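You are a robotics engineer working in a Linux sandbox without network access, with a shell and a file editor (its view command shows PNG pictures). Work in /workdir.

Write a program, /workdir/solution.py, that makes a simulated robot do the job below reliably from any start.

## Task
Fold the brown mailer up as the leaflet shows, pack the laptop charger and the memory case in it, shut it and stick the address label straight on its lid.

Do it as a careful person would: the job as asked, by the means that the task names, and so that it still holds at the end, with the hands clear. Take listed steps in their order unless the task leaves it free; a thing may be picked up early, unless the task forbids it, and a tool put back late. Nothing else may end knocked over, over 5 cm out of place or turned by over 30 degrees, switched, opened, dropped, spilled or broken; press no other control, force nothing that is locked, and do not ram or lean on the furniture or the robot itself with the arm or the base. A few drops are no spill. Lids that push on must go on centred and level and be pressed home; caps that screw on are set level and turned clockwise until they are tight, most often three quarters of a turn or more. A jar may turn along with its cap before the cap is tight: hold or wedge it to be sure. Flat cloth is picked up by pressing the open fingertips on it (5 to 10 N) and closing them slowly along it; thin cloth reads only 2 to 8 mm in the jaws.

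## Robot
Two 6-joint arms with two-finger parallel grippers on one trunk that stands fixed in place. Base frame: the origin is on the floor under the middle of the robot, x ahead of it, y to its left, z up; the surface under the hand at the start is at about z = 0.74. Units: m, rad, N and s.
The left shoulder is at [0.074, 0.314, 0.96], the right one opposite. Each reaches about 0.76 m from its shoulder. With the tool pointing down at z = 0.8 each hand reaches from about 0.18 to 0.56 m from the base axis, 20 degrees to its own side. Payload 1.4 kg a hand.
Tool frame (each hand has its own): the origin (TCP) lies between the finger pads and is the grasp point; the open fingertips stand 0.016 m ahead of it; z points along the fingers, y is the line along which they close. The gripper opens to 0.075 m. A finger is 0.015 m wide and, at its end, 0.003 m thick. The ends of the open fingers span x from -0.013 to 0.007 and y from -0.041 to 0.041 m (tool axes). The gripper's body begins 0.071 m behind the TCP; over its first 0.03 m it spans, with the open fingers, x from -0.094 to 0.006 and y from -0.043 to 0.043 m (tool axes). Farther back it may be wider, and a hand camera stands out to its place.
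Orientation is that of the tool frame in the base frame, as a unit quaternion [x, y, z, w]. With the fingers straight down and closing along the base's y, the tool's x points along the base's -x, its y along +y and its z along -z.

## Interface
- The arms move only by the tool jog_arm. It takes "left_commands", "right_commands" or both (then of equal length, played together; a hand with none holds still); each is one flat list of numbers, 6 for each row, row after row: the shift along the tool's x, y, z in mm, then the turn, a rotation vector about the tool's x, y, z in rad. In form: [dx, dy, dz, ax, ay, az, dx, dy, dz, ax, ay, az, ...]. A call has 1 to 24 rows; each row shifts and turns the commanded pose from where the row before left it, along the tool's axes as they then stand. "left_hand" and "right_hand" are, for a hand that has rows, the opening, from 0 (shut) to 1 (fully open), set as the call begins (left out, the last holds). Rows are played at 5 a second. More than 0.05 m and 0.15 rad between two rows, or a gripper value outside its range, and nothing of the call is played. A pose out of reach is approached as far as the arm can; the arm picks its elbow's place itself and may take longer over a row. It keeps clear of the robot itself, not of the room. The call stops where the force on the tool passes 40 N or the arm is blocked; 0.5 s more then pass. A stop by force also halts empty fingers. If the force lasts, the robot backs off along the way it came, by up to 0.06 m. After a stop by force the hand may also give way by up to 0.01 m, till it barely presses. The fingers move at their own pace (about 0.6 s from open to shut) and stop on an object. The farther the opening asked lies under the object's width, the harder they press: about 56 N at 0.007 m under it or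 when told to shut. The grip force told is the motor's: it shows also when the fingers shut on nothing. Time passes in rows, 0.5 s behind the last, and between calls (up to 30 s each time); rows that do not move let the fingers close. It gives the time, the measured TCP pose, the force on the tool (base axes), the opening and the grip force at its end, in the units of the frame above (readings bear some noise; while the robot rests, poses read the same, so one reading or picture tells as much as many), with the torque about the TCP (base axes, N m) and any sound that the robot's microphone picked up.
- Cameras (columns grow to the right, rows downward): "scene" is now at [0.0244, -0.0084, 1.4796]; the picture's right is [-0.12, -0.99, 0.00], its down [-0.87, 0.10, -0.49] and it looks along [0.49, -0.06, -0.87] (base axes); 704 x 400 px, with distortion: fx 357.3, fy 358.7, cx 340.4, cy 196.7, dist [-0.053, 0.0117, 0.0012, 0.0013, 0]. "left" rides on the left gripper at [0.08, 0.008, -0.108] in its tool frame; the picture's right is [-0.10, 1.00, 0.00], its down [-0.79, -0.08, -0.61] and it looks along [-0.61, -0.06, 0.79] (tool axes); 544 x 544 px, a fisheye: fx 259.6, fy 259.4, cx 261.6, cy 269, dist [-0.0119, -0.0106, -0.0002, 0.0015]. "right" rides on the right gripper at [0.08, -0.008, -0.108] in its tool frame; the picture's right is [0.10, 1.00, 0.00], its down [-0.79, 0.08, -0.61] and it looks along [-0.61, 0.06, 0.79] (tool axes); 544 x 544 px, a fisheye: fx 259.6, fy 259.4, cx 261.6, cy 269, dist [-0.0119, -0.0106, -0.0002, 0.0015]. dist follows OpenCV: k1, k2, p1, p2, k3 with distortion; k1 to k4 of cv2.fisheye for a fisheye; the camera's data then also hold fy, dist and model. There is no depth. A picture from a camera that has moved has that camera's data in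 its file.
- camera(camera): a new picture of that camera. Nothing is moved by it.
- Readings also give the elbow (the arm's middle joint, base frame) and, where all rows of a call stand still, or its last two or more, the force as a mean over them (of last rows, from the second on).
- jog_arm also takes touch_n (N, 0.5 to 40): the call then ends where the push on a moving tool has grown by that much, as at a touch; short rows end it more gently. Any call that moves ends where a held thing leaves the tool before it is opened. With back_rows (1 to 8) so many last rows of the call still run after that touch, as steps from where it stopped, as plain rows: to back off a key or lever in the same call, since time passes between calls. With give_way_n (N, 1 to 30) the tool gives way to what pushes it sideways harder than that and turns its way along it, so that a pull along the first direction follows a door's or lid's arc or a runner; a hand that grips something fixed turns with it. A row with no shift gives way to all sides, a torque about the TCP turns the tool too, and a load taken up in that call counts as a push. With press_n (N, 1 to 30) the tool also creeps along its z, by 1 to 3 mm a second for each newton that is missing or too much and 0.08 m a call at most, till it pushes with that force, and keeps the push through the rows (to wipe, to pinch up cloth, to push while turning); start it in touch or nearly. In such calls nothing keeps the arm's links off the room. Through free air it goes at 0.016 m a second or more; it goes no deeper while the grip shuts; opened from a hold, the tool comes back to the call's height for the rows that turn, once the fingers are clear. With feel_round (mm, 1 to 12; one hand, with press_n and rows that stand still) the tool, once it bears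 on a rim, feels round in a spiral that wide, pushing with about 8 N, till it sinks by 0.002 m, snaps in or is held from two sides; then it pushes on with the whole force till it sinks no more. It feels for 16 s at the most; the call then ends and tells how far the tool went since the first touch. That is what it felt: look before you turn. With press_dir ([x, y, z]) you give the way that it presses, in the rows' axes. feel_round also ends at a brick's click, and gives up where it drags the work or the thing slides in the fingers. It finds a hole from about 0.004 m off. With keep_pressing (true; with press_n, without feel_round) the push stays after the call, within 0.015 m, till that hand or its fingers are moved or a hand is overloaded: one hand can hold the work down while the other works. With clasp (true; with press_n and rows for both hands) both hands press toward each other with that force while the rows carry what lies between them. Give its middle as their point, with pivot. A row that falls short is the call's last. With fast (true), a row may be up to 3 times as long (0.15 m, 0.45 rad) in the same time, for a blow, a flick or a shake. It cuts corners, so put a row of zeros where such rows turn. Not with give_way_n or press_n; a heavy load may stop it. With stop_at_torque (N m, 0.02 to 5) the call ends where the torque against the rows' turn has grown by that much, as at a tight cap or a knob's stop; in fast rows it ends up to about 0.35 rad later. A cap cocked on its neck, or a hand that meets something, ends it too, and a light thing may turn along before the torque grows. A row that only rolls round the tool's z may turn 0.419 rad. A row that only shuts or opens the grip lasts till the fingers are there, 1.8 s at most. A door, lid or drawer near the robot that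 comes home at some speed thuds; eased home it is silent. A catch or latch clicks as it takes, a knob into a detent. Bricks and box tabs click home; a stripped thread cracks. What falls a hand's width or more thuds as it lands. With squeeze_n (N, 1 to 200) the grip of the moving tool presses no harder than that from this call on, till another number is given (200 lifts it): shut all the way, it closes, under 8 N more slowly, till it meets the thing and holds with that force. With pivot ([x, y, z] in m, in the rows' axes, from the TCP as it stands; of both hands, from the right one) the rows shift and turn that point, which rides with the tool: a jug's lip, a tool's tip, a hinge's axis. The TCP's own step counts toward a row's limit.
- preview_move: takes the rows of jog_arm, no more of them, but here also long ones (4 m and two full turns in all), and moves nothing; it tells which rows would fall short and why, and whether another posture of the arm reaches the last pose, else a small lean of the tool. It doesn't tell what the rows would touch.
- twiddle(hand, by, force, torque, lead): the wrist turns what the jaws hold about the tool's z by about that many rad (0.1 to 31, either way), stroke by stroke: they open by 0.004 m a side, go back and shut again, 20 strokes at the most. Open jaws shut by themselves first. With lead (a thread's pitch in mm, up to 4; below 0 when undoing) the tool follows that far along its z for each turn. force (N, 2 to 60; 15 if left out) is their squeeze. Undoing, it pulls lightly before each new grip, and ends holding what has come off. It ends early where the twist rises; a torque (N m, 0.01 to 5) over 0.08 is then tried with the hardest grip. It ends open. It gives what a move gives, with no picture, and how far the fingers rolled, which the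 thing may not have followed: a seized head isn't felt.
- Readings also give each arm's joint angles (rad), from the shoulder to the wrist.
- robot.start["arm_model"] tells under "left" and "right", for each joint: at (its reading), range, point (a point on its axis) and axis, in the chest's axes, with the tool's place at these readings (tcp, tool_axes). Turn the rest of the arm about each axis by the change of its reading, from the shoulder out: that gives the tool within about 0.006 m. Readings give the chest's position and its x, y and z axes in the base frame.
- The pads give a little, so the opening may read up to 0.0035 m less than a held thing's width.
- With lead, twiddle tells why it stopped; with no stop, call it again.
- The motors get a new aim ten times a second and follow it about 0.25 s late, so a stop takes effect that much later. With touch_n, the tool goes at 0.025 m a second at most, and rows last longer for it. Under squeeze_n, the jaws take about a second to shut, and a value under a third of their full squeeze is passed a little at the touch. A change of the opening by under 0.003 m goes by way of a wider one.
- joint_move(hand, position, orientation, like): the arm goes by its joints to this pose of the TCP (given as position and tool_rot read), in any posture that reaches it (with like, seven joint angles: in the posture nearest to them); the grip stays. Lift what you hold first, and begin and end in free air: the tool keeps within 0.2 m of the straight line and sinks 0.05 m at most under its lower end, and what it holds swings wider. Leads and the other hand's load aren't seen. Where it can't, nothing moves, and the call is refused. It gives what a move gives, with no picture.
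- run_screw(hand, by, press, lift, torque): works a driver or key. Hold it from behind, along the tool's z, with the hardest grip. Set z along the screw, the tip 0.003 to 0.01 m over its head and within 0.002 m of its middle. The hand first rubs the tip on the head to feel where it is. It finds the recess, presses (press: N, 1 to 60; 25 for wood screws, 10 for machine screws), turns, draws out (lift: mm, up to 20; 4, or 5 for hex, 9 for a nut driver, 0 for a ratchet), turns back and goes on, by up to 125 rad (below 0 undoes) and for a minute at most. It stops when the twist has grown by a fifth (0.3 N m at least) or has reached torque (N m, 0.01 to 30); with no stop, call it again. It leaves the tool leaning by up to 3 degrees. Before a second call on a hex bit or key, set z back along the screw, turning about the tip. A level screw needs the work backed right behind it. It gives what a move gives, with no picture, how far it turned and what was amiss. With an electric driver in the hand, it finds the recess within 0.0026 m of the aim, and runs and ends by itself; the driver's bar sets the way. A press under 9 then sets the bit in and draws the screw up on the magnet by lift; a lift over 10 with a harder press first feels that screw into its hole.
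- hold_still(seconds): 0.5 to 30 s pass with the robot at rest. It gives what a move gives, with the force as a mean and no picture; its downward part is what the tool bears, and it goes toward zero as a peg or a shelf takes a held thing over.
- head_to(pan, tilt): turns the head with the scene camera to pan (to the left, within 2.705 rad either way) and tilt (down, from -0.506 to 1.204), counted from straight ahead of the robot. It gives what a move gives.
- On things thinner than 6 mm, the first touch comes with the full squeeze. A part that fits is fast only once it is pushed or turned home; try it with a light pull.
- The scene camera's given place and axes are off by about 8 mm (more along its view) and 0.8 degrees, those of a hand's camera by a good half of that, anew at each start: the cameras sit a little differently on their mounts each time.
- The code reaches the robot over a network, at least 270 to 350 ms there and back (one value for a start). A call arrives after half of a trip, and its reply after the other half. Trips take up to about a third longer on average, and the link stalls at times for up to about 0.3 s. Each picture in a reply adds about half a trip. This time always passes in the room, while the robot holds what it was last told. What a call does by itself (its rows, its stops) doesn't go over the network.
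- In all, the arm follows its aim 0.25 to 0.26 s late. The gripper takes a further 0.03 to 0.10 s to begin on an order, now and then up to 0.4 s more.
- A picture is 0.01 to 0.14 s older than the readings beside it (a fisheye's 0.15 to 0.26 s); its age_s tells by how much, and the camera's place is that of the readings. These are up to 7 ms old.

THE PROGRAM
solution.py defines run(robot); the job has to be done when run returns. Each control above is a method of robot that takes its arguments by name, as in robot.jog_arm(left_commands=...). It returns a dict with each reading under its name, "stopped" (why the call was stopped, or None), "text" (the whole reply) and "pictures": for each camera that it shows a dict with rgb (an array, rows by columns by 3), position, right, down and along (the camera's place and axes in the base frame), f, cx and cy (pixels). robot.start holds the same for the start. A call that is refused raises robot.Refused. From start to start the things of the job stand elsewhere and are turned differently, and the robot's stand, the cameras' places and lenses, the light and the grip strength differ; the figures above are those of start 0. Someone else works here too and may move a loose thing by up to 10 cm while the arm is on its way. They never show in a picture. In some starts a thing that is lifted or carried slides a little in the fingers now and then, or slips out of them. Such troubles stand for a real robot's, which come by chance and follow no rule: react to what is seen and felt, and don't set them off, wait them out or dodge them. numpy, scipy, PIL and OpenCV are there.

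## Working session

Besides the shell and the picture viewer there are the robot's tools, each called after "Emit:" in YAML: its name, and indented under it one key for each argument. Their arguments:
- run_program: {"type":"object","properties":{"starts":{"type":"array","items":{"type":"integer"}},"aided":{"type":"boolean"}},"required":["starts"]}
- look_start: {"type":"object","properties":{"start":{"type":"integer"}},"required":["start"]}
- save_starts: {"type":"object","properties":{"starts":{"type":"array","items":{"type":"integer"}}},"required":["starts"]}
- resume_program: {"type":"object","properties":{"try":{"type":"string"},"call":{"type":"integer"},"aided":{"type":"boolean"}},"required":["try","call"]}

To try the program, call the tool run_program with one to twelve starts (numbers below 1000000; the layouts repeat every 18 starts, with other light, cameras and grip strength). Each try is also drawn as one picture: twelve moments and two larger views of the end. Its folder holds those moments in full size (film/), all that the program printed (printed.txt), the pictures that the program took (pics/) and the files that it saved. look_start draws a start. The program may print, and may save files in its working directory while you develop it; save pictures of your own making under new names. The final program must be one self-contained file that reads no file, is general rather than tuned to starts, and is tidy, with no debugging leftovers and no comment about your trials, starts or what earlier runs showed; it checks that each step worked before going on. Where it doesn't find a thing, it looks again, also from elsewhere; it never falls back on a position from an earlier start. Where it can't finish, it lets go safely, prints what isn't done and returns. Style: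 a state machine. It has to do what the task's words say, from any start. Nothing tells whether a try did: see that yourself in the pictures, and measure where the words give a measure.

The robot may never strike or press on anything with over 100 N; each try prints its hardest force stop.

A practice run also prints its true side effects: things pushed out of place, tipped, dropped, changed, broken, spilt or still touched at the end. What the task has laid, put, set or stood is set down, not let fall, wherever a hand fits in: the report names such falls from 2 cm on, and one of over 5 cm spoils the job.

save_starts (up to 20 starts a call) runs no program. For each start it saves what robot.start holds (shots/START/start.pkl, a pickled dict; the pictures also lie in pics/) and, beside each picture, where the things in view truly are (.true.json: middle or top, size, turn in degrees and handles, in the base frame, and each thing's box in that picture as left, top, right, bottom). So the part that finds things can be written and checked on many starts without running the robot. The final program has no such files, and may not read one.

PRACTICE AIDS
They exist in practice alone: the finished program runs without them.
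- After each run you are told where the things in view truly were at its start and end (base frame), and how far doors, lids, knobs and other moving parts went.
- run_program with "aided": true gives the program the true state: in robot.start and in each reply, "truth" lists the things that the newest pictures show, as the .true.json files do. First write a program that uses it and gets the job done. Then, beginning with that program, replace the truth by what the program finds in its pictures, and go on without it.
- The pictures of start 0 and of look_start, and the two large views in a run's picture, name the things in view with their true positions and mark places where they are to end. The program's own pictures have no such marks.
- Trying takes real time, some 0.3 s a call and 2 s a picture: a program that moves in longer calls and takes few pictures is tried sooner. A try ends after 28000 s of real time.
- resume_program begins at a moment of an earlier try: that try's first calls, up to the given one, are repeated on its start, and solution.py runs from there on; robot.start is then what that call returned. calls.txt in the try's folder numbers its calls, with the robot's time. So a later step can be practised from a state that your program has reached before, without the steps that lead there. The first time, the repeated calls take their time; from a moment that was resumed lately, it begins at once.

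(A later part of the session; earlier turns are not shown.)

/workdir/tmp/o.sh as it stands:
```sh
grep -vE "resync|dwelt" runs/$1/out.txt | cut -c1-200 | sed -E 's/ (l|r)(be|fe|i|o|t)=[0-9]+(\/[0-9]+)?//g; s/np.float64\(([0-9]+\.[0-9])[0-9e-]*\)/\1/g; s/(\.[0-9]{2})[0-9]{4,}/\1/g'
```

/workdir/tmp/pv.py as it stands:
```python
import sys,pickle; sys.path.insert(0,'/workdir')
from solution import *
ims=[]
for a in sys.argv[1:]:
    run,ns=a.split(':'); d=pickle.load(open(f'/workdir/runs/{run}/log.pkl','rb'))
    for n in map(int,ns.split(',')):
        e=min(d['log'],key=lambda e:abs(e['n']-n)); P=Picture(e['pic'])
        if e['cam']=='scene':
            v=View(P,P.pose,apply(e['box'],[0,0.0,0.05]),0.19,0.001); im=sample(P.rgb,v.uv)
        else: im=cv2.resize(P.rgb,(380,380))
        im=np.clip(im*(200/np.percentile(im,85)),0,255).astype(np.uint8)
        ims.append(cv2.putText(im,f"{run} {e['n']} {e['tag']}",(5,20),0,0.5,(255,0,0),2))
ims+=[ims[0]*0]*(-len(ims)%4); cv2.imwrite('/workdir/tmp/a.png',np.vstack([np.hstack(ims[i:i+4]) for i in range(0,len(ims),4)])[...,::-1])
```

```bash
cd /workdir && for s in 25 33 35; do echo == $s; bash tmp/o.sh 075_start$s | sed -n '/MARK old_flap1/,$p' | grep -v "MISS" | sed -E 's/ (l|r)w=9[0-9](\/9[0-9])?//g; s/ F=8[345] / /' | cut -c1-170 | sed '/MARK rub_down/,$ {/look\|label\|addres/!d}'; done
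```

```text
== 25
MARK old_flap1 356 t 816.1 03:34:53
#361 wall held l(62,-62,40)F(0,-0,14)w3 B=85 L=-7 |362,22,-90
#363 flap held r(50,86,208)F(0,2,1)w2 B=85 |362,22,-90
#365 flap bent r(50,79,179)F(1,-3,3)w2 B=85 L=-8 T=100 |363,22,-89
#368 flap done r(230,-40,169)F(0,3,1)w40 B=84 L=-5 T=51 |364,22,-89
#373 look q0.89 |364,22,-89 err0,0,-0.0 B=87 L=-9 T=54
MARK old_flap2 373 t 856.6 03:36:43
MARK shut1 373 t 856.6 03:36:43
#376 rim [ 95.6 -21.9  78.7] l(93,-22,83)F(0,0,1)w70 B=84 L=-5 T=51 |363,22,-89
#377 rim [ 97.  -22.5  72.2] l(94,-22,76)F(-2,0,0)w70 B=84 L=-5 T=51 |363,22,-89
#378 rim [ 95.4 -21.2  67. ] l(93,-21,71)F(1,0,4)w70 B=84 L=-5 T=51 |364,21,-89
#379 rim held [ 95.4 -56.8  63.5] [102.3  12.8  61.6] l(96,-22,67)F(-0,1,14)w70 B=84 L=-5 T=51 |364,21,-89
#380 behind r(-8,122,154)F(-3,9,2)w0 B=84 L=-5 T=51 |364,21,-89
#381 lid 70 r(-9,45,165)F(-2,5,1)w0 l(97,-23,66)F(1,1,17)w70 B=89 L=12 T=51 |364,21,-89
#382 lid bent r(-12,-11,122)F(-2,3,2)w0 l(97,-23,66)F(2,1,16)w70 B=89 L=52 T=50 |363,21,-89
#383 lid done r(-10,60,230)F(1,-1,-2)w0 B=91 L=24 T=50 |363,21,-89
#384 above r(-19,3,225)F(4,-5,-3)w70 B=91 L=24 T=50 |363,21,-89
#386 lowered r(-20,-27,147)F(-0,0,1)w71 B=91 L=42 T=60 |363,21,-89
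#387 45 80 [-15.  -58.9 125.8] [-14.1 -63.7 127.6] r(-18,-28,124)F(-1,0,3)w71 B=91 L=46 T=72 |363,21,-89
#388 43 94 [-15.  -54.1 113.9] [-13.8 -61.7 113. ] r(-18,-29,114)F(-1,1,2)w65 B=91 L=53 T=79 |363,21,-89
#389 42 107 [-15.  -47.1 106.7] [-13.6 -55.4 104.5] r(-18,-27,109)F(-1,-3,2)w58 B=91 L=55 T=92 |364,21,-89
#390 41 109 [-15.  -46.5 104.2] [-13.5 -51.  102.3] r(-18,-23,108)F(-0,-2,2)w56 B=91 L=56 T=100 |364,21,-89
#391 39 109 [-15.  -47.8 100.4] [-13.6 -48.2 100.4] r(-18,-21,107)F(5,-7,2)w56 B=91 L=56 T=106 |364,21,-89
#392 31 106 [-15.  -53.9  85.5] [-13.6 -50.1  84.2] r(-18,-23,95)F(-1,-2,1)w58 B=91 L=64 T=108 |364,21,-89
#393 25 105 [-15.  -56.3  73.5] [-13.6 -53.3  73.5] r(-18,-27,87)F(-0,-0,2)w58 B=91 L=69 T=106 |365,21,-89
#394 20 104 [-15.  -56.4  72.3] [-13.8 -52.   73. ] r(-18,-27,84)F(2,-4,1)w56 B=91 L=69 T=99 |371,24,-85
#395 16 102 [-15.  -57.3  72.2] [-15.9 -49.9  77.9] r(-20,-25,88)F(4,-4,3)w51 B=91 L=67 T=106 |371,24,-85
#396 eased r(-23,-26,86)F(1,0,5)w64 B=91 L=66 T=98 |371,24,-85
#399 down r(-22,-32,77)F(2,-2,4)w75 B=91 L=78 T=96 |371,24,-85
#401 shut r(-19,-37,63)F(-0,1,6)w75 B=91 L=91 T=88 |369,22,-85
#403 off r(-18,-36,123)F(1,-1,-2)w75 B=91 L=91 T=88 |369,22,-85
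#406 look q0.99 |369,22,-84 err-0,1,0.5 F=87 B=91 L=91 T=89
MARK shut2 406 t 911.0 03:38:32
MARK fetch_label1 406 t 911.0 03:38:32
  addres 324,-484,-105 err[ 1.9 -4.9] 0 z0.815 t0
camera 180 42
#412 look q0.99 |424,32,-63 err-0,0,0.0 F=87 B=90 L=92 T=90
MARK fetch_label2 412 t 929.5 03:39:00
  addres 324,-483,-105 err[ 1.6 -4.4] 0 z0.815 t0
camera 0 52
#418 look q0.99 |437,38,-66 err-1,0,0.0 F=87 B=90 L=91 T=90
MARK fetch_label3 418 t 946.8 03:39:28
  addres 324,-484,-105 err[ 1.9 -4.9] 0 z0.815 t0
camera 0 52
close address label 0.65 (4.5, 0.8)
  addres 323,-479,-105 err[0.6 0.2] -0 z0.815 t0
#423 at label r(413,-331,78)F(-2,-3,0)w70 B=91 L=91 T=88 |437,37,-66
#430 pinched [ 0.3 -3.9  2.1] 0.0004 r(408,-336,93)F(-2,1,-1)w0 B=91 L=91 T=88 |437,37,-66
#431 peeled r(424,-319,170)F(0,-1,-2)w0 B=91 L=91 T=88 |437,37,-66
  label [ 436.  -309.1  140. ] y-41 t60 [ 91. 189.]
close address label 0.20 (63.9, 12.0)
MARK stick_label1 432 t 972.7 03:40:14
in hand 0.75 [ -6.  -35.2] 1.60
  label [ 22.6 -15.5 139. ] y-2 t32 [112. 167.]
#435 over r(15,-16,131)F(-0,0,1)w0 B=91 L=91 T=88 |437,37,-66
  label [ 14.3  10.  105. ] y0 t46 [ 67. 143.]
#437 laid r(14,-36,71)F(-0,1,3)w0 B=91 L=91 T=88 |437,37,-66
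  label [14.2  2.4 73. ] y0 t3 [63. 83.]
#440 pinned l(-19,-4,66)F(1,0,7)w0 B=91 L=91 T=88 |437,37,-66
  label [13.8  1.5 73. ] y0 t2 [63. 82.]
#441 opened r(13,-36,71)F(1,0,-0)w8 B=91 L=91 T=88 |437,37,-66
  label [13.4  0.6 71. ] y0 t2 [63. 79.]
#442 drawn r(15,-66,78)F(-0,1,-2)w8 B=91 L=91 T=88 |437,37,-66
  label [13.9 -0.7 65. ] y0 t2 [63. 67.]
#447 look q0.99 |436,38,-66 err-1,1,0.8 F=87 B=90 L=92 T=90
on lid 0.95 [15.4  0. ] 1.93e-15
  label [14.3  0.4 65. ] y1 t2 [63. 67.]
#474 look q0.93 |446,24,-65 F=87 B=90 L=92 T=90
  label [14.3 -0.1 64. ] y0 t2 [61. 67.]
== 33
MARK old_flap1 370 t 868.0 03:36:38
#375 wall held l(61,-64,44)F(-2,-0,14)w3 B=85 L=-7 |360,21,-89
#377 flap held r(50,85,206)F(2,-1,0)w2 B=85 |360,21,-89
#379 flap bent r(48,79,180)F(2,-3,3)w2 B=85 L=-8 T=99 |361,21,-89
#382 flap done r(230,-41,169)F(1,-6,-1)w40 B=85 L=-5 T=50 |361,21,-89
#387 look q0.91 |360,22,-89 err-1,-0,-0.0 B=90 L=-12 T=52
MARK old_flap2 387 t 910.5 03:38:18
MARK shut1 387 t 910.5 03:38:18
#390 rim [ 98.8 -22.   78. ] l(96,-22,82)F(1,1,0)w70 B=85 L=-5 T=50 |361,21,-89
#391 rim [ 96.6 -21.7  72.4] l(94,-21,77)F(0,-0,1)w70 B=85 L=-5 T=50 |361,21,-89
#392 rim [ 96.3 -18.1  67.1] l(94,-18,71)F(1,-1,5)w70 B=85 L=-5 T=50 |361,21,-89
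#393 rim held [ 98.9 -59.6  60.9] [106.6  10.   58.5] l(100,-24,64)F(0,0,14)w70 B=85 L=-5 T=50 |361,21,-89
#394 behind r(-10,118,150)F(-4,8,1)w0 B=85 L=-5 T=50 |361,21,-89
#395 lid 70 r(-11,43,165)F(-3,7,1)w0 l(99,-27,63)F(-0,0,14)w70 B=89 L=12 T=50 |361,20,-89
#396 lid bent r(-15,-15,126)F(-0,3,5)w0 l(123,-40,33)F(-0,0,1)w70 B=91 L=15 T=50 |298,27,-102
#397 lid done r(-10,58,229)F(0,1,-1)w0 B=91 L=2 T=50 |295,27,-103
#398 above r(-20,3,224)F(3,-3,-3)w70 B=91 L=2 T=50 |295,27,-103
#400 lowered r(-21,-31,144)F(4,-3,-1)w70 B=91 T=58 |295,27,-103
#401 45 80 [-15.  -58.9 125.8] [-11.7 -60.  128.3] r(-16,-24,125)F(0,-2,4)w70 B=91 L=-3 T=71 |295,27,-103 tilt2
#402 43 94 [-15.  -54.1 113.9] [-14.3 -49.6 120.6] r(-19,-17,123)F(-1,2,7)w67 B=91 L=-5 T=79 |297,27,-104
#403 42 107 [-15.  -47.1 106.7] [-11.5 -39.6 115.6] r(-16,-11,122)F(-1,1,13)w64 B=91 L=-3 T=85 |299,27,-106
#404 41 109 [-15.  -46.5 104.2] [-14.5 -37.2 114.4] r(-18,-10,121)F(-0,1,18)w64 B=91 L=-3 T=87 |299,27,-105
#405 39 109 [-15.  -47.8 100.4] [-18.5 -40.1 113.5] r(-23,-13,122)F(1,-1,18)w64 B=91 T=87 |298,27,-105
#406 31 106 [-15.  -53.9  85.5] [-25.4 -43.8 109.4] r(-29,-17,122)F(6,-4,22)w64 B=91 L=5 T=90 |298,27,-105
#407 25 105 [-15.  -56.3  73.5] [-28.1 -46.   91.2] r(-32,-21,106)F(4,-1,14)w64 B=91 L=50 T=76 |305,26,-105 tilt26
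#408 20 104 [-15.  -56.4  72.3] [-26.6 -35.3  89.6] r(-30,-11,103)F(3,1,13)w64 B=89 L=58 T=76 |308,27,-107 tilt35
#409 16 102 [-15.  -57.3  72.2] [-31.8 -34.1  91.6] r(-34,-10,103)F(3,3,13)w64 B=89 L=58 T=76 |306,35,-108 tilt39
#410 eased r(-31,-8,96)F(1,-1,7)w64 B=84 L=64 T=74 |301,32,-104 tilt42
#413 down r(-29,-11,95)F(1,0,9)w75 B=84 L=59 T=86 |298,31,-103 tilt42
#415 shut r(-31,-11,94)F(2,2,16)w75 B=83 L=59 T=88 |298,32,-103 tilt42
#417 off r(-28,-9,151)F(-2,3,-1)w75 B=83 L=34 T=55 |290,35,-105 tilt22
WIDE 0.65
#420 look q0.91 |284,36,-104 err-1,-0,-0.2 B=92 L=17 T=46
MARK shut2 420 t 966.5 03:40:31
#423 rim [ 97.5 -21.9  78.4] l(95,-22,83)F(-0,0,1)w70 B=84 L=30 T=44 |284,35,-104
#424 rim [ 96.6 -22.4  72.8] l(94,-22,77)F(0,-0,0)w70 B=84 L=30 T=44 |284,35,-104
#425 rim [ 97.7 -22.3  64.2] l(95,-22,68)F(-2,-2,2)w70 B=84 L=30 T=44 |284,35,-104
#426 rim held [ 99.  -58.1  60.8] [105.3  11.6  59.3] l(99,-23,64)F(-4,2,12)w70 B=84 L=30 T=44 |284,35,-104
#427 above r(-19,16,235)F(5,-2,-2)w70 B=84 L=30 T=44 |284,35,-104
#429 lowered r(-20,-24,144)F(0,1,2)w70 B=84 L=53 T=56 |284,36,-104
#430 45 80 [-15.  -58.9 125.8] [-15.8 -60.9 128.3] r(-20,-25,125)F(6,-3,2)w70 B=84 L=57 T=62 |284,36,-104
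#431 43 94 [-15.  -54.1 113.9] [-15.3 -58.5 113.6] r(-20,-26,115)F(4,-1,1)w65 B=84 L=61 T=72 |284,36,-104
#432 42 107 [-15.  -47.1 106.7] [-15.1 -51.3 107.5] r(-20,-23,112)F(-1,-1,2)w57 B=84 L=63 T=83 |284,36,-104
#433 41 109 [-15.  -46.5 104.2] [-15.  -48.4 104.7] r(-19,-21,111)F(-1,-2,3)w56 B=84 L=62 T=89 |284,36,-104
#434 39 109 [-15.  -47.8 100.4] [-15.1 -48.8 100. ] r(-19,-21,107)F(-3,-1,2)w56 B=84 L=64 T=92 |284,36,-104
#435 31 106 [-15.  -53.9  85.5] [-14.9 -52.2  84.4] r(-19,-25,95)F(-1,-2,2)w58 B=84 L=71 T=93 |284,36,-104
#436 25 105 [-15.  -56.3  73.5] [-15.1 -54.4  73.6] r(-19,-28,87)F(1,-2,2)w58 B=84 L=76 T=92 |284,36,-104
#437 20 104 [-15.  -56.4  72.3] [-15.9 -53.6  74.7] r(-20,-28,86)F(3,-2,2)w55 B=84 L=77 T=91 |284,36,-104
#438 16 102 [-15.  -57.3  72.2] [-16.9 -54.   74.6] r(-21,-29,84)F(-0,-2,3)w52 B=84 L=80 T=89 |284,36,-104
#439 eased r(-18,-31,76)F(0,-0,5)w64 B=84 L=86 T=88 |284,36,-104
#442 down r(-18,-35,71)F(-2,0,3)w75 B=84 L=93 T=84 |284,36,-104
#444 shut r(-18,-37,63)F(0,-1,8)w75 B=84 L=98 T=80 |284,36,-104
#446 off r(-18,-35,123)F(-0,-0,-3)w75 B=84 L=98 T=80 |284,36,-104
#449 look q0.99 |285,35,-104 err0,1,0.3 B=89 L=88 T=90
MARK shut3 449 t 1023.1 03:42:48
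MARK fetch_label1 449 t 1023.1 03:42:48
  addres 429,-427,-71 err[ 3.6 -0.9] 1 z0.815 t0
camera 180 32
#456 look q1.00 |373,47,-59 err-1,2,-0.5 B=89 L=90 T=90
MARK fetch_label2 456 t 1043.0 03:43:29
  addres 429,-427,-71 err[ 4.  -0.8] 1 z0.815 t0
camera 180 32
#462 look q1.00 |418,44,-59 err-1,3,0.5 B=89 L=91 T=90
MARK fetch_label3 462 t 1062.2 03:44:00
  addres 429,-427,-71 err[ 4.  -0.8] 1 z0.815 t0
camera 180 32
close address label 0.56 (3.0, 6.9)
  addres 426,-427,-71 err[ 0.9 -1.1] 1 z0.815 t0
#468 at label r(403,-263,83)F(-1,-0,0)w51 B=84 L=98 T=80 |416,41,-60
#475 pinched [ 1.5 -0.2  0.9] 0.0003 r(401,-268,85)F(1,2,0)w0 B=84 L=98 T=80 |416,41,-60
#476 peeled r(408,-236,170)F(1,0,-1)w0 B=84 L=98 T=80 |416,41,-60
  label [ 416.5 -204.7  143. ] y-12 t44 [106. 181.]
close address label -0.00 (60.0, 40.0)
MARK stick_label1 477 t 1092.7 03:44:52
in hand 0.84 [ -2. -35.] 6.14e-16
  label [ 18.2 -10.5 138. ] y-0 t33 [110. 166.]
#480 over r(15,-18,133)F(-1,-0,2)w0 B=84 L=98 T=80 |416,41,-60
  label [ 13.3  13.1 106. ] y-0 t45 [ 68. 143.]
#482 laid r(15,-37,73)F(1,1,4)w0 B=84 L=98 T=80 |416,41,-60
  label [16.5  6.6 74. ] y-0 t2 [64. 84.]
#485 pinned l(-17,-5,65)F(2,-1,8)w0 B=84 L=98 T=80 |415,40,-60
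  label [17.   7.5 72. ] y-0 t2 [62. 82.]
#486 opened r(16,-37,75)F(1,-0,-0)w8 B=84 L=98 T=80 |415,40,-60
  label [17.9  7.  72. ] y-0 t2 [62. 81.]
#487 drawn r(15,-66,81)F(0,0,-1)w8 B=84 L=98 T=80 |415,40,-60
  label [17.8  4.8 64. ] y-0 t2 [61. 66.]
#493 look q0.99 |417,43,-60 err-2,3,0.2 B=89 L=89 T=90
on lid 0.94 [18.  3.] -1.00
  label [17.8  4.8 64. ] y-0 t2 [61. 66.]
#520 look q0.99 |419,42,-60 err-1,3,-0.5 B=89 L=90 T=90
  label [17.8  4.8 63. ] y-0 t2 [61. 66.]
== 35
MARK old_flap1 363 t 854.7 03:35:24
#368 wall held l(62,-65,43)F(-1,-1,12)w2 B=84 L=-6 |358,20,-90
#370 flap held r(51,85,210)F(-0,1,1)w2 B=84 |359,20,-90
#372 flap bent r(48,79,180)F(2,-4,-1)w2 B=84 L=-7 T=100 |362,22,-89
#375 flap done r(233,-39,170)F(0,-2,1)w40 B=84 L=-4 T=51 |361,22,-89
#380 look q0.91 |362,22,-89 err1,0,-0.0 B=89 L=-12 T=53
MARK old_flap2 380 t 896.1 03:37:06
MARK shut1 380 t 896.1 03:37:06
#383 rim [ 97.9 -23.6  77.8] l(95,-23,82)F(0,1,-0)w69 B=84 L=-4 T=51 |361,22,-89
#384 rim [ 97.3 -23.3  70.9] l(94,-23,75)F(0,-1,0)w69 B=84 L=-4 T=51 |361,22,-89
#385 rim [ 93.4 -20.5  66.5] l(91,-20,71)F(1,4,0)w69 B=84 L=-4 T=51 |361,22,-89
#386 rim held [ 92.1 -55.9  62.7] [98.1 13.8 62.7] l(92,-21,67)F(3,2,14)w69 B=84 L=-4 T=51 |361,22,-89
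#387 behind r(-7,119,154)F(-3,9,1)w0 B=84 L=-4 T=51 |361,22,-89
#388 lid 70 r(-9,44,166)F(-1,5,1)w0 l(93,-21,67)F(1,1,14)w69 B=91 L=10 T=51 |361,22,-89
#389 lid bent r(-12,-12,121)F(-1,3,1)w0 l(93,-21,67)F(1,1,14)w69 B=91 L=53 T=51 |361,22,-89
#390 lid done r(-8,59,231)F(1,-1,-2)w0 B=91 L=26 T=51 |361,22,-89
#391 above r(-19,5,226)F(-3,6,3)w70 B=91 L=26 T=51 |361,22,-89
#393 lowered r(-19,-24,147)F(-2,2,2)w70 B=91 L=42 T=60 |361,22,-89
#394 45 80 [-15.  -58.9 125.8] [-14.  -64.4 126.7] r(-19,-28,123)F(4,-7,1)w70 B=91 L=48 T=68 |361,22,-89
#395 43 94 [-15.  -54.1 113.9] [-13.7 -61.1 113. ] r(-18,-29,114)F(-1,1,3)w66 B=91 L=54 T=76 |361,22,-89
#396 42 107 [-15.  -47.1 106.7] [-13.7 -55.9 105.5] r(-18,-28,110)F(-2,2,2)w58 B=91 L=57 T=88 |361,22,-89
#397 41 109 [-15.  -46.5 104.2] [-13.7 -51.6 102.7] r(-18,-24,108)F(2,-3,2)w56 B=91 L=57 T=97 |361,22,-89
#398 39 109 [-15.  -47.8 100.4] [-13.7 -49.9 100.5] r(-18,-23,107)F(-2,-0,3)w56 B=91 L=57 T=102 |361,22,-89
#399 31 106 [-15.  -53.9  85.5] [-13.7 -53.   81.8] r(-18,-26,92)F(-1,-2,2)w58 B=91 L=66 T=103 |361,22,-89
#400 25 105 [-15.  -56.3  73.5] [-13.8 -54.2  73.3] r(-18,-28,87)F(-1,-1,1)w58 B=91 L=70 T=103 |361,22,-89
#401 20 104 [-15.  -56.4  72.3] [-13.7 -53.7  72.9] r(-18,-28,84)F(2,-4,1)w55 B=91 L=71 T=103 |361,22,-89
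#402 16 102 [-15.  -57.3  72.2] [-14.1 -52.8  76.7] r(-18,-28,86)F(3,-4,3)w53 B=91 L=69 T=105 |361,22,-89
#403 eased r(-19,-29,85)F(3,-4,5)w64 B=91 L=69 T=98 |361,22,-89
#406 down r(-19,-36,73)F(-1,2,3)w75 B=91 L=84 T=94 |361,22,-89
#408 shut r(-18,-36,64)F(-0,0,9)w75 B=91 L=92 T=88 |361,22,-89
#410 off r(-16,-35,124)F(2,-1,-2)w75 B=91 L=92 T=88 |361,22,-89
#413 look q1.00 |362,22,-89 err1,1,0.2 B=90 L=92 T=90
MARK shut2 413 t 953.5 03:39:03
MARK fetch_label1 413 t 953.5 03:39:04
  addres 498,-392,-64 err[ 2.1 -2.3] 0 z0.815 t0
camera 180 32
#419 look q0.99 |423,31,-62 err0,1,0.0 F=86 B=90 L=92 T=90
MARK fetch_label2 419 t 972.8 03:39:36
  addres 498,-392,-64 err[ 1.9 -1.9] -0 z0.815 t0
camera 180 32
close address label 0.81 (1.0, 0.3)
  addres 497,-391,-65 err[ 1.5 -1. ] -1 z0.815 t0
#425 at label r(406,-165,83)F(-1,-1,-0)w50 B=91 L=92 T=88 |422,31,-62
#432 pinched [ 1.3 -0.5 -1.1] 0.0003 r(404,-170,86)F(-0,-0,-1)w0 B=91 L=92 T=88 |422,31,-62
#433 peeled r(407,-137,169)F(0,-1,-0)w0 B=91 L=92 T=88 |422,31,-62
  label [ 410.6 -109.6  140. ] y-3 t45 [102. 178.]
close address label -0.67 (64.0, 10.0)
MARK stick_label1 434 t 1003.4 03:40:27
in hand 0.85 [ -0.6 -38. ] -1.71e-15
  label [ 17.6 -11.6 137. ] y0 t33 [109. 165.]
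#437 over r(17,-14,132)F(-1,-0,2)w0 B=91 L=92 T=88 |422,31,-62
  label [ 16.5  13.9 105. ] y0 t44 [ 68. 142.]
#439 laid r(16,-35,72)F(1,-3,5)w0 B=91 L=92 T=88 |422,31,-62
  label [17.6  5.4 73. ] y0 t4 [63. 83.]
#442 pinned l(-18,-6,66)F(-1,0,10)w0 B=91 L=92 T=88 |422,31,-62
  label [18.5  4.9 73. ] y0 t2 [63. 82.]
#443 opened r(17,-35,73)F(1,1,-2)w8 B=91 L=92 T=88 |422,31,-62
  label [18.  4. 71.] y0 t2 [63. 80.]
#444 drawn r(17,-65,78)F(-0,1,1)w8 B=91 L=92 T=88 |422,31,-62
  label [18.4  2.7 64. ] y0 t2 [62. 66.]
#450 look q0.99 |423,31,-62 F=86 B=91 L=91 T=90
on lid 0.95 [19.  3.] -9.70e-16
  label [18.4  2.7 64. ] y0 t2 [62. 66.]
#477 look q0.99 |423,34,-62 F=86 B=90 L=92 T=90
  label [15.8  4.1 64. ] y1 t2 [62. 66.]
```

```bash
cd /workdir && sed -n 36,124p dev/look.py; sed -n 60,203p dev/shape.py; cat dev/label.py; python3 tmp/pv.py 075_start31:454,460 075_start35:413,419
```

```text
    say('seat', share, x[:6] * 1000, x[6:])
    return True


def find_mailer(rig):
    """Finds the flat blank, with the head turned this way and that until it shows."""
    park(rig)
    for pan, tilt in ((0, 1.0), (0.15, 0.9), (-0.15, 1.1)):
        rig.note(rig.robot.head_to(pan=pan, tilt=tilt))
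        picture = rig.picture("scene")
        rig.box = find_blank(picture)
        if settle_camera(rig, picture, (100, 100, 20)):
            rig.floor = floor_before(picture, picture.pose @ rig.seat)
            return
    raise Trouble("no flat mailer is to be seen")


def look(rig, *changes, hands=HANDS):
    """Takes the hands away and sees where the mailer is and how it is folded.

    Each change is one guess at what has become of the folds: the ranges that they now lie in.
    """
    park(rig, hands)
    picture, camera, hidden = rig.seen = sight(rig)
    hidden = hidden + [body_of(LABEL, rig.things[LABEL], 25)]

    def best_from(box):
        return max((fit_mailer(picture, camera, box, rig.folds, {**leeway(rig.folds), **change}, hidden)
                    for change in changes or [{}]), key=lambda fit: fit.score)

    fit = best_from(rig.box)
    if fit.quality < 0.8:
        say('WIDE', fit.quality)
        moves = product((-70, 0, 70), (-70, 0, 70), (-25, 0, 25))
        moved = max((fit_mailer(picture, camera, shifted(rig.box, m), fit.folds, {}, hidden) for m in moves), key=lambda fit: fit.score)
        fit = max(fit, best_from(moved.pose), key=lambda fit: fit.score)
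    rig.box, rig.folds = fit.pose, fit.folds
    rig.folds.update({side + n: angle for side in "lr" if rolled(fit.folds, side) for n, angle in LOCKED.items()})
    compare(rig, fit)
    if fit.quality < 0.55:
        raise Trouble("the mailer does not look as it should")


def search(rig, name, picture, camera, hidden):
    """The thing where it was last seen or put, or else the best match anywhere."""
    if name in rig.things:
        fit = fit_thing(picture, camera, colours(picture, camera, hidden), name, rig.things[name], [0], hidden, name == LABEL)
        if fit.quality > 0.5 or fit.quality > 0.25 and name != LABEL and in_box(rig.box, fit.pose, name):
            return fit.pose
    fit = find_thing(picture, camera, name, hidden)
    return fit.pose if fit.quality > 0.42 else None


def locate(rig, name):
    """Finds an item, or the label on its feeder: in the last scene picture, or else with a hand's camera."""
    hand = "right" if name == LABEL else "left"
    walls = [apply(panel_poses(rig.box, rig.folds)["F"], PANELS["F"][3])] if rig.folds["F"] > 60 else []
    covers = walls + [body_of(CASE, rig.things[CASE])] if name == CHARGER else walls
    picture, camera, hidden = rig.seen
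    pose = search(rig, name, picture, camera, hidden + covers + [rig.floor])
    for x, y, z in VANTAGES:
        if pose is None:
            say('VANTAGE', name)
            rig.move({hand: [frame([x, rig.arms[hand].side * y, z], DOWN)]}, grip={hand: 0.075}, rest=1)
            picture, camera, hidden = sight(rig, hand)
            pose = search(rig, name, picture, camera, hidden + covers)
    if pose is None:
        raise Trouble(f"the {name} is not to be found")
    rig.things[name] = pose
    compare_thing(rig, name)


def find_items(rig):
    look(rig)
    locate(rig, CASE)
    locate(rig, CHARGER)


def look_closely(rig, hand, name):
    """Corrects the place of the thing below the hand. Gives the shift in mm, or None if the thing is gone."""
    picture, camera, hidden = sight(rig, hand)
    before = rig.things[name]
    fit = fit_thing(picture, camera, colours(picture, camera, hidden), name, before, [0], hidden, name == LABEL)
    say('close', name, fit.quality, off_by(fit.pose, before))
    if fit.quality < 0.3:
        return None
    rig.things[name] = fit.pose
    compare_thing(rig, name)
    return max(off_by(fit.pose, before))

    def corners(self, points):
        seen = apply(self.into, points)
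        return np.round(16 * (self.f * seen[:, :2] / np.maximum(seen[:, 2:], 0.02) + self.n)).astype(np.int32)

    def blank(self):
        return np.zeros((2 * self.n, 2 * self.n), np.uint8)

    def paint(self, drawing, points, mark):
        """Draws the convex body with these corners."""
        cv2.fillConvexPoly(drawing, cv2.convexHull(self.corners(points)), int(mark), shift=4)
        return drawing

    def weigh(self, *maps):
        """Takes these maps of the view as what drawings are laid over."""
        self.running = np.zeros((len(maps), self.shown.size + 1))
        self.running[:, 1:] = np.cumsum([(m * self.shown).ravel() for m in maps], axis=1, dtype=float) * self.area

    def sums(self, drawing, marks):
        """Each map's sum (mm²) over each mark of the drawing."""
        flat = drawing.ravel()
        cuts = np.r_[0, np.flatnonzero(flat[1:] != flat[:-1]) + 1, flat.size]
        return np.array([np.bincount(flat[cuts[:-1]], run, marks) for run in np.diff(self.running[:, cuts])])


def climb(score, x, moves, scales):
    """Takes the moves, forward or back and ever shorter, for as long as they raise the score."""
    best = score(x)
    for scale in scales:
        live = list(moves)
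        for _ in range(4):
            gained = []
            for move in live:
                for step in (scale * move, -scale * move):
                    before = best
                    while (trial := score(x + step)) > best:
                        x, best = x + step, trial
                    if best > before:
                        gained.append(move)
                        break
            if not gained:
                break
    return x, best


def shifted(pose, x):
    """The pose moved on the table by x, y (mm) and a turn (degrees)."""
    return pose @ frame([x[0] / 1000, x[1] / 1000, 0], rz(x[2]))


def draw_mailer(view, box, folds):
    """Marks each panel's visible face and its cut edges. Also gives how much each face looks up."""
    drawing, parts, up = view.blank(), [], np.zeros(len(PANELS))
    for k, (name, pose) in enumerate(panel_poses(box, folds).items()):
        points = apply(pose, PANELS[name][3])
        middle = points.mean(0)
        inside = (view.eye - middle) @ pose[:3, 2] > 0
        up[k] = pose[2, 2] if inside else -pose[2, 2]
        parts.append((middle[2] - np.linalg.norm(view.eye - middle), k, points, np.split(points, 2)[int(inside)]))
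    for _, k, points, face in sorted(parts):
        view.paint(drawing, points, 1 + len(PANELS) + k)
        view.paint(drawing, face, 1 + k)
    return drawing, up


Fit = namedtuple("Fit", "pose folds score quality")
BROWNER = 0.17      # by so much the card is browner than the table
SURROUNDS = slab([(-0.26, -0.13), (0.26, -0.13), (0.26, 0.25), (-0.26, 0.25)], 0, 0)


def tones(picture):
    """Brownness and brightness, both logarithmic."""
    logs = np.log(cv2.GaussianBlur(picture.rgb.astype(np.float32), (0, 0), 0.5) + 4)
    return logs[..., 0] - 0.5 * (logs[..., 1] + logs[..., 2]), logs.mean(2)


def fit_mailer(picture, camera, box, folds, ranges, hidden):
    """The mailer's pose and its folds within these ranges that match the picture best, and how well (1 at best).

    A drawing scores by the card that it covers, and by how evenly each of its faces is lit.
    """
    view = View(picture, camera, apply(box, [0, 0.05, 0.04]), 0.3, 0.001, hidden)
    brown, bright = (sample(tone, view.uv) for tone in tones(picture))
    table = view.shown & (view.paint(view.blank(), apply(box, SURROUNDS), 1) > 0) & (draw_mailer(view, box, folds)[0] == 0)
    brown = (brown - np.percentile(brown[table], 40)) / BROWNER
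    card, other = np.clip(3 * brown - 1, 0, 1), np.clip(-4 * brown - 1, 0, 1)
    bright = np.clip(bright - np.median(bright[table]) + 0.25, -1.2, 0.3)
    view.weigh(2 * card - 1 + other, other, card, card * bright, np.ones_like(card))

    names, marks = list(ranges), 1 + 2 * len(PANELS)
    low, high = np.array([(-150, 150)] * 3 + [ranges[n] for n in names], float).T
    start = np.clip(np.r_[0, 0, 0, [folds[n] for n in names]], low, high)
    unknown = [k for k in range(3, len(start)) if high[k] - low[k] > 25]
    steady = np.r_[0, 0, 0, high[3:] - low[3:] <= 25]

    def state(x):
        return shifted(box, x), {**folds, **dict(zip(names, x[3:]))}

    def score(x):
        if (x < low).any() or (x > high).any():
            return -np.inf
        drawing, up = draw_mailer(view, *state(x))
        like, foreign, weight, light, _ = view.sums(drawing, marks)
        shade = np.r_[0, 0.4 * (up - 1), np.full(len(PANELS), -0.5)]
        even = (light + 300 * shade) ** 2 / (weight + 300) - 300 * shade ** 2
        return like[1:].sum() - foreign[1:] @ np.tile(ON_LID, 2) + 6 * even.sum() - 0.3 * steady @ (x - start) ** 2

    def with_angles(x, places, angles):
        x = x.copy()
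        x[places] = angles
        return x

    axes = dict(zip(["x", "y", "turn"] + names, np.eye(len(start))))
    slides = [axes["x"], axes["y"], 0.5 * axes["turn"]]
    bends = [axes[n] * (0.5 if n in "BL" else 1.5) for n in names]
    bends += [axes[a] - axes[b] for a, b in ("BL", "LT") if a in axes and b in axes]

    def refined(x):
        for scales in ((4, 2), (2, 1, 0.5)):
            for k in unknown:
                x = max([x] + [with_angles(x, k, a) for a in np.linspace(low[k], high[k], 24)], key=score)
            x, best = climb(score, x, slides + bends, scales)
        return x, best

    grid = product(*(np.linspace(low[k], high[k], 7 - len(unknown)) for k in unknown))
    rough = sorted((climb(score, with_angles(start, unknown, angles), slides, (12, 4)) for angles in grid), key=lambda f: -f[1])
    x, best = max((refined(x) for x, _ in rough[:3]), key=lambda f: f[1])
    like, foreign, _, _, area = view.sums(draw_mailer(view, *state(x))[0], marks)[:, 1:].sum(1)
    return Fit(*state(x), best, like / max(area - foreign, 5000))


def rolled(folds, side):
    return folds[side + "o"] > 82 and folds[side + "t"] > 55 and folds[side + "i"] > 80


def leeway(folds):
    """The ranges within which the creased folds may have crept."""
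    fast = [side + n for side in "lr" if rolled(folds, side) for n in ("o", "t", "i", "fe", "be")]
    ranges = {n: (folds[n] - 9, folds[n] + 9) for n in CREASED
              if n not in fast and (abs(folds[n]) > 4 or n == "L" and folds["B"] > 20)}
    if len(fast) == 10:
        ranges.update(F=(83, 87), B=(83, 92))
    ranges.update({n: (88, 97) for n in ("lw", "rw") if folds[n] > 88})
    return ranges


# ---------------------------------------------------------------- the label
LID_TOP = 64
SPOT = 18       # the leaflet has the label this far right of the lid's middle
STIFF = 38      # the label bends this far from its end
PINCH = 17      # so much of it is taken between the fingers
DROOP = 11      # by so many degrees the held label hangs below the line of the fingers


def push_box(rig, goal):
    """Two fingertips on the front wall slide the shut box to the goal."""
    start = rig.box

    def poses(box, y, z):
        rig.box = box
        return {h: rig.at(h, (78, y, z), facing(0, 30)) for h in HANDS}

    def go(steps, **options):
        rig.move({h: [step[h] for step in steps] for h in HANDS}, **options)

    go([poses(start, -88, 110), poses(start, -88, 30)], grip=dict.fromkeys(HANDS, 0))
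    go([poses(blend(start, goal, s), -71, 30) for s in np.linspace(0, 1, 4)], speed=0.06)
    go([poses(goal, -88, 30), poses(goal, -88, 110), {h: stand_by(rig, h) for h in HANDS}])


def by_end(base, y, z, camera, pitch):
    """The pose with the fingertips at that place on a frame's y axis, pointing along it and down by the pitch."""
    return base @ frame([0, y / 1000, z / 1000], facing(camera, 0, 90 - pitch)) @ frame(-TIP)


def at_label(rig, camera, pitch, depth):
    """The pose on the line that slopes down to where the label bends, with the fingertips so many mm short of it."""
    c, n = cs(pitch)
    return by_end(rig.things[LABEL], STIFF - SIZE[LABEL][1] / 2 - depth * c, depth * n, camera, pitch)


def label_way(rig, camera, pitch):
    """The hand's poses above the label, before it, round its end, and with the label peeled off."""
    edge = STIFF * cs(pitch)[0]
    return [by_end(rig.things[LABEL], -71, 60, camera, pitch), at_label(rig, camera, pitch, edge + 16),
            at_label(rig, camera, pitch, edge - PINCH), by_end(rig.things[LABEL], -5, 95, camera, pitch)]


def take_label(rig, camera, pitch):
    """Pinches the label's free end and peels the label off the feeder. Tells whether it came off."""
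    hand, below = "right", STIFF * cs(pitch)[1]
    for _ in range(3):
        rig.move({hand: label_way(rig, camera, pitch)[:1]}, grip={hand: (below + 5) / 500}, rest=1)
        rig.arms[hand].hangs_free()
        shift = look_closely(rig, hand, LABEL)
        if shift is None or shift < 12:
            break
    if shift is None:
        return False
    _, before, around, peeled = label_way(rig, camera, pitch)
    rig.move({hand: [before]}, speed=0.1)
    rig.move({hand: [around]}, speed=0.05, rest=1)
    show(rig, 'at label', hand, pic=True)
    # The lower finger sticks where it first meets the label's edge, so the hand backs out as that edge swings up.
    for half in np.linspace(below, 0, 6):
        rig.move({hand: [at_label(rig, camera, pitch, np.sqrt(STIFF ** 2 - half ** 2) - PINCH)]}, grip={hand: half / 500}, rest=1)
    rig.move({hand: [rig.arms[hand].goal]}, rest=2)
    show(rig, f'pinched {(inv(rig.arms[hand].goal) @ rig.arms[hand].true_pose())[:3, 3] * 1000} {rig.arms[hand].width}', hand, pic=True)
    rig.move({hand: [peeled]}, speed=0.04, carrying=True, rest=1)
    rig.arms[hand].hangs_free()
    show(rig, 'peeled', hand, pic=True); lab(rig)
    shift = look_closely(rig, hand, LABEL)
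    return shift is None or shift > 15


def aim_label(rig, camera, pitch=18):
    """Shows the held label to the scene camera. Gives the hand's poses that lay it straight on its spot."""
    spot = rig.box @ frame([SPOT / 1000, 0, 0])
    rig.move({"right": [by_end(spot, -45, LID_TOP + 95, camera, pitch)]}, carrying=True, rest=3)
    tips = spot @ frame([0, -0.045, (LID_TOP + 95) / 1000], rx(-pitch - DROOP))
    picture, view, hidden = sight(rig)
    fit = fit_thing(picture, view, colours(picture, view, hidden), LABEL, tips @ frame([0, 0.047, 0]), [0], hidden)
    held = inv(fit.pose) @ tips if fit.quality > 0.3 else frame([0, -0.047, 0])
    say('in hand', fit.quality, held[:2, 3] * 1000, yaw_of(held)); lab(rig)
    lane, free = spot @ frame([held[0, 3], 0, 0], rz(yaw_of(held))), np.clip(-1000 * held[1, 3], 38, 57) + STIFF - SIZE[LABEL][1] / 2

    def laying(slope, lift=0, back=0):
        """With the label's far end at the lid's hinge, and the label at that slope to the lid."""
        y, z = (SIZE[LABEL][1] - STIFF) * np.array(cs(slope)) + free * np.array(cs(30))
        return by_end(lane, SIZE[LABEL][1] / 2 - y - back, LID_TOP + z + lift, camera, 30)

    return laying


def lay_label(rig, laying):
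    """Sets the far end down at the hinge and swings the held end down onto the lid."""
    rig.move({"right": [laying(44, 30), laying(44, 8)]}, carrying=True)
    show(rig, 'over', "right", pic=True); lab(rig)
    rig.move({"right": [laying(44, -3)]}, speed=0.03, carrying=True)
    rig.move({"right": [laying(slope, -2) for slope in np.linspace(44, 1, 6)]}, speed=0.05, carrying=True)
    show(rig, 'laid', "right", pic=True); lab(rig)


def free_label(rig, laying):
    """One hand pins the label down while the other opens and peels its finger off the glue."""
    def pin(y, z, force=0):
        return rig.at("left", (-SPOT, y, LID_TOP + z), facing(0, 35), push=(0, 0, -force), point=CORNER)

    rig.move({"left": [pin(30, 40)]}, grip={"left": 0})
    rig.move({"left": [pin(30, 8), pin(30, 0), pin(30, 0, 5)]}, speed=0.06)
    rig.move({"left": [pin(30, 6), pin(-5, 8), pin(-5, 0), pin(-5, 0, 6)]}, speed=0.06)
    show(rig, 'pinned', "left", pic=True); lab(rig)
    rig.move({"right": [laying(0, 0, 1)]}, grip={"right": 0.008}, rest=2)
    show(rig, 'opened', "right", pic=True); lab(rig)
    rig.move({"right": [laying(0, 2, 14), laying(0, 6, 30)]}, speed=0.03)
    show(rig, 'drawn', "right", pic=True); lab(rig)
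    rig.move({"right": [laying(0, 48, 25), stand_by(rig, "right")]})
    let_go(rig, "left", 40)
    rig.move({"left": [stand_by(rig, "left")]})


def rub_label(rig):
    """One hand holds the lid. Lane by lane, the other's fingertips press on the label's middle and spread to its edges."""
    hand, spot = "right", inv(rig.box) @ rig.things[LABEL]

    def pose(y, z, force=0):
        tip = 1000 * apply(spot, [0, y / 1000, 0])
        return rig.at(hand, (tip[0], tip[1], LID_TOP + z), rz(yaw_of(spot)) @ facing(-90, 0, 22), push=(0, 0, -force), point=CORNER)

    rig.move({"left": [rig.at("left", (66, 0, LID_TOP + 40), facing(0, 45), point=CORNER)]}, grip={"left": 0})
    rig.move({"left": [rig.at("left", (66, 0, LID_TOP + z), facing(0, 45), point=CORNER) for z in (12, 5, 0, -2)]}, speed=0.08)
    bear_down(rig, "left", 12)
    show(rig, 'lid held', "left")
    rig.move({hand: [pose(0, 60)]}, grip={hand: 0})
    for y in (0, 13, 26, 39, 51, -13, -26, -39, -51):
        rig.move({hand: [pose(y, 10), pose(y, 10), pose(y, 10), pose(y, 3), pose(y, -1), pose(y, -1, 6)]}, grip={hand: 0.004}, speed=0.1)
        rig.move({hand: [pose(y, -1, 6)] * 5 + [pose(y, 0), pose(y, 10)]}, grip={hand: 0.068}, speed=0.1)
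    rig.move({hand: [pose(0, 60), stand_by(rig, hand)]})
    let_go(rig, "left", 60)


def see_label(rig):
    """Finds the label on the lid. Tells whether it lies there."""
    picture, camera, hidden = rig.seen
    spot = rig.box @ frame([SPOT / 1000, 0, LID_TOP / 1000])
    fit = fit_thing(picture, camera, colours(picture, camera, hidden), LABEL, spot, [-20, 0, 20], hidden)
    rig.things[LABEL] = fit.pose
    say('on lid', fit.quality, (inv(rig.box) @ fit.pose)[:2, 3] * 1000, yaw_of(inv(rig.box) @ fit.pose)); lab(rig)
    return fit.quality > 0.3
```

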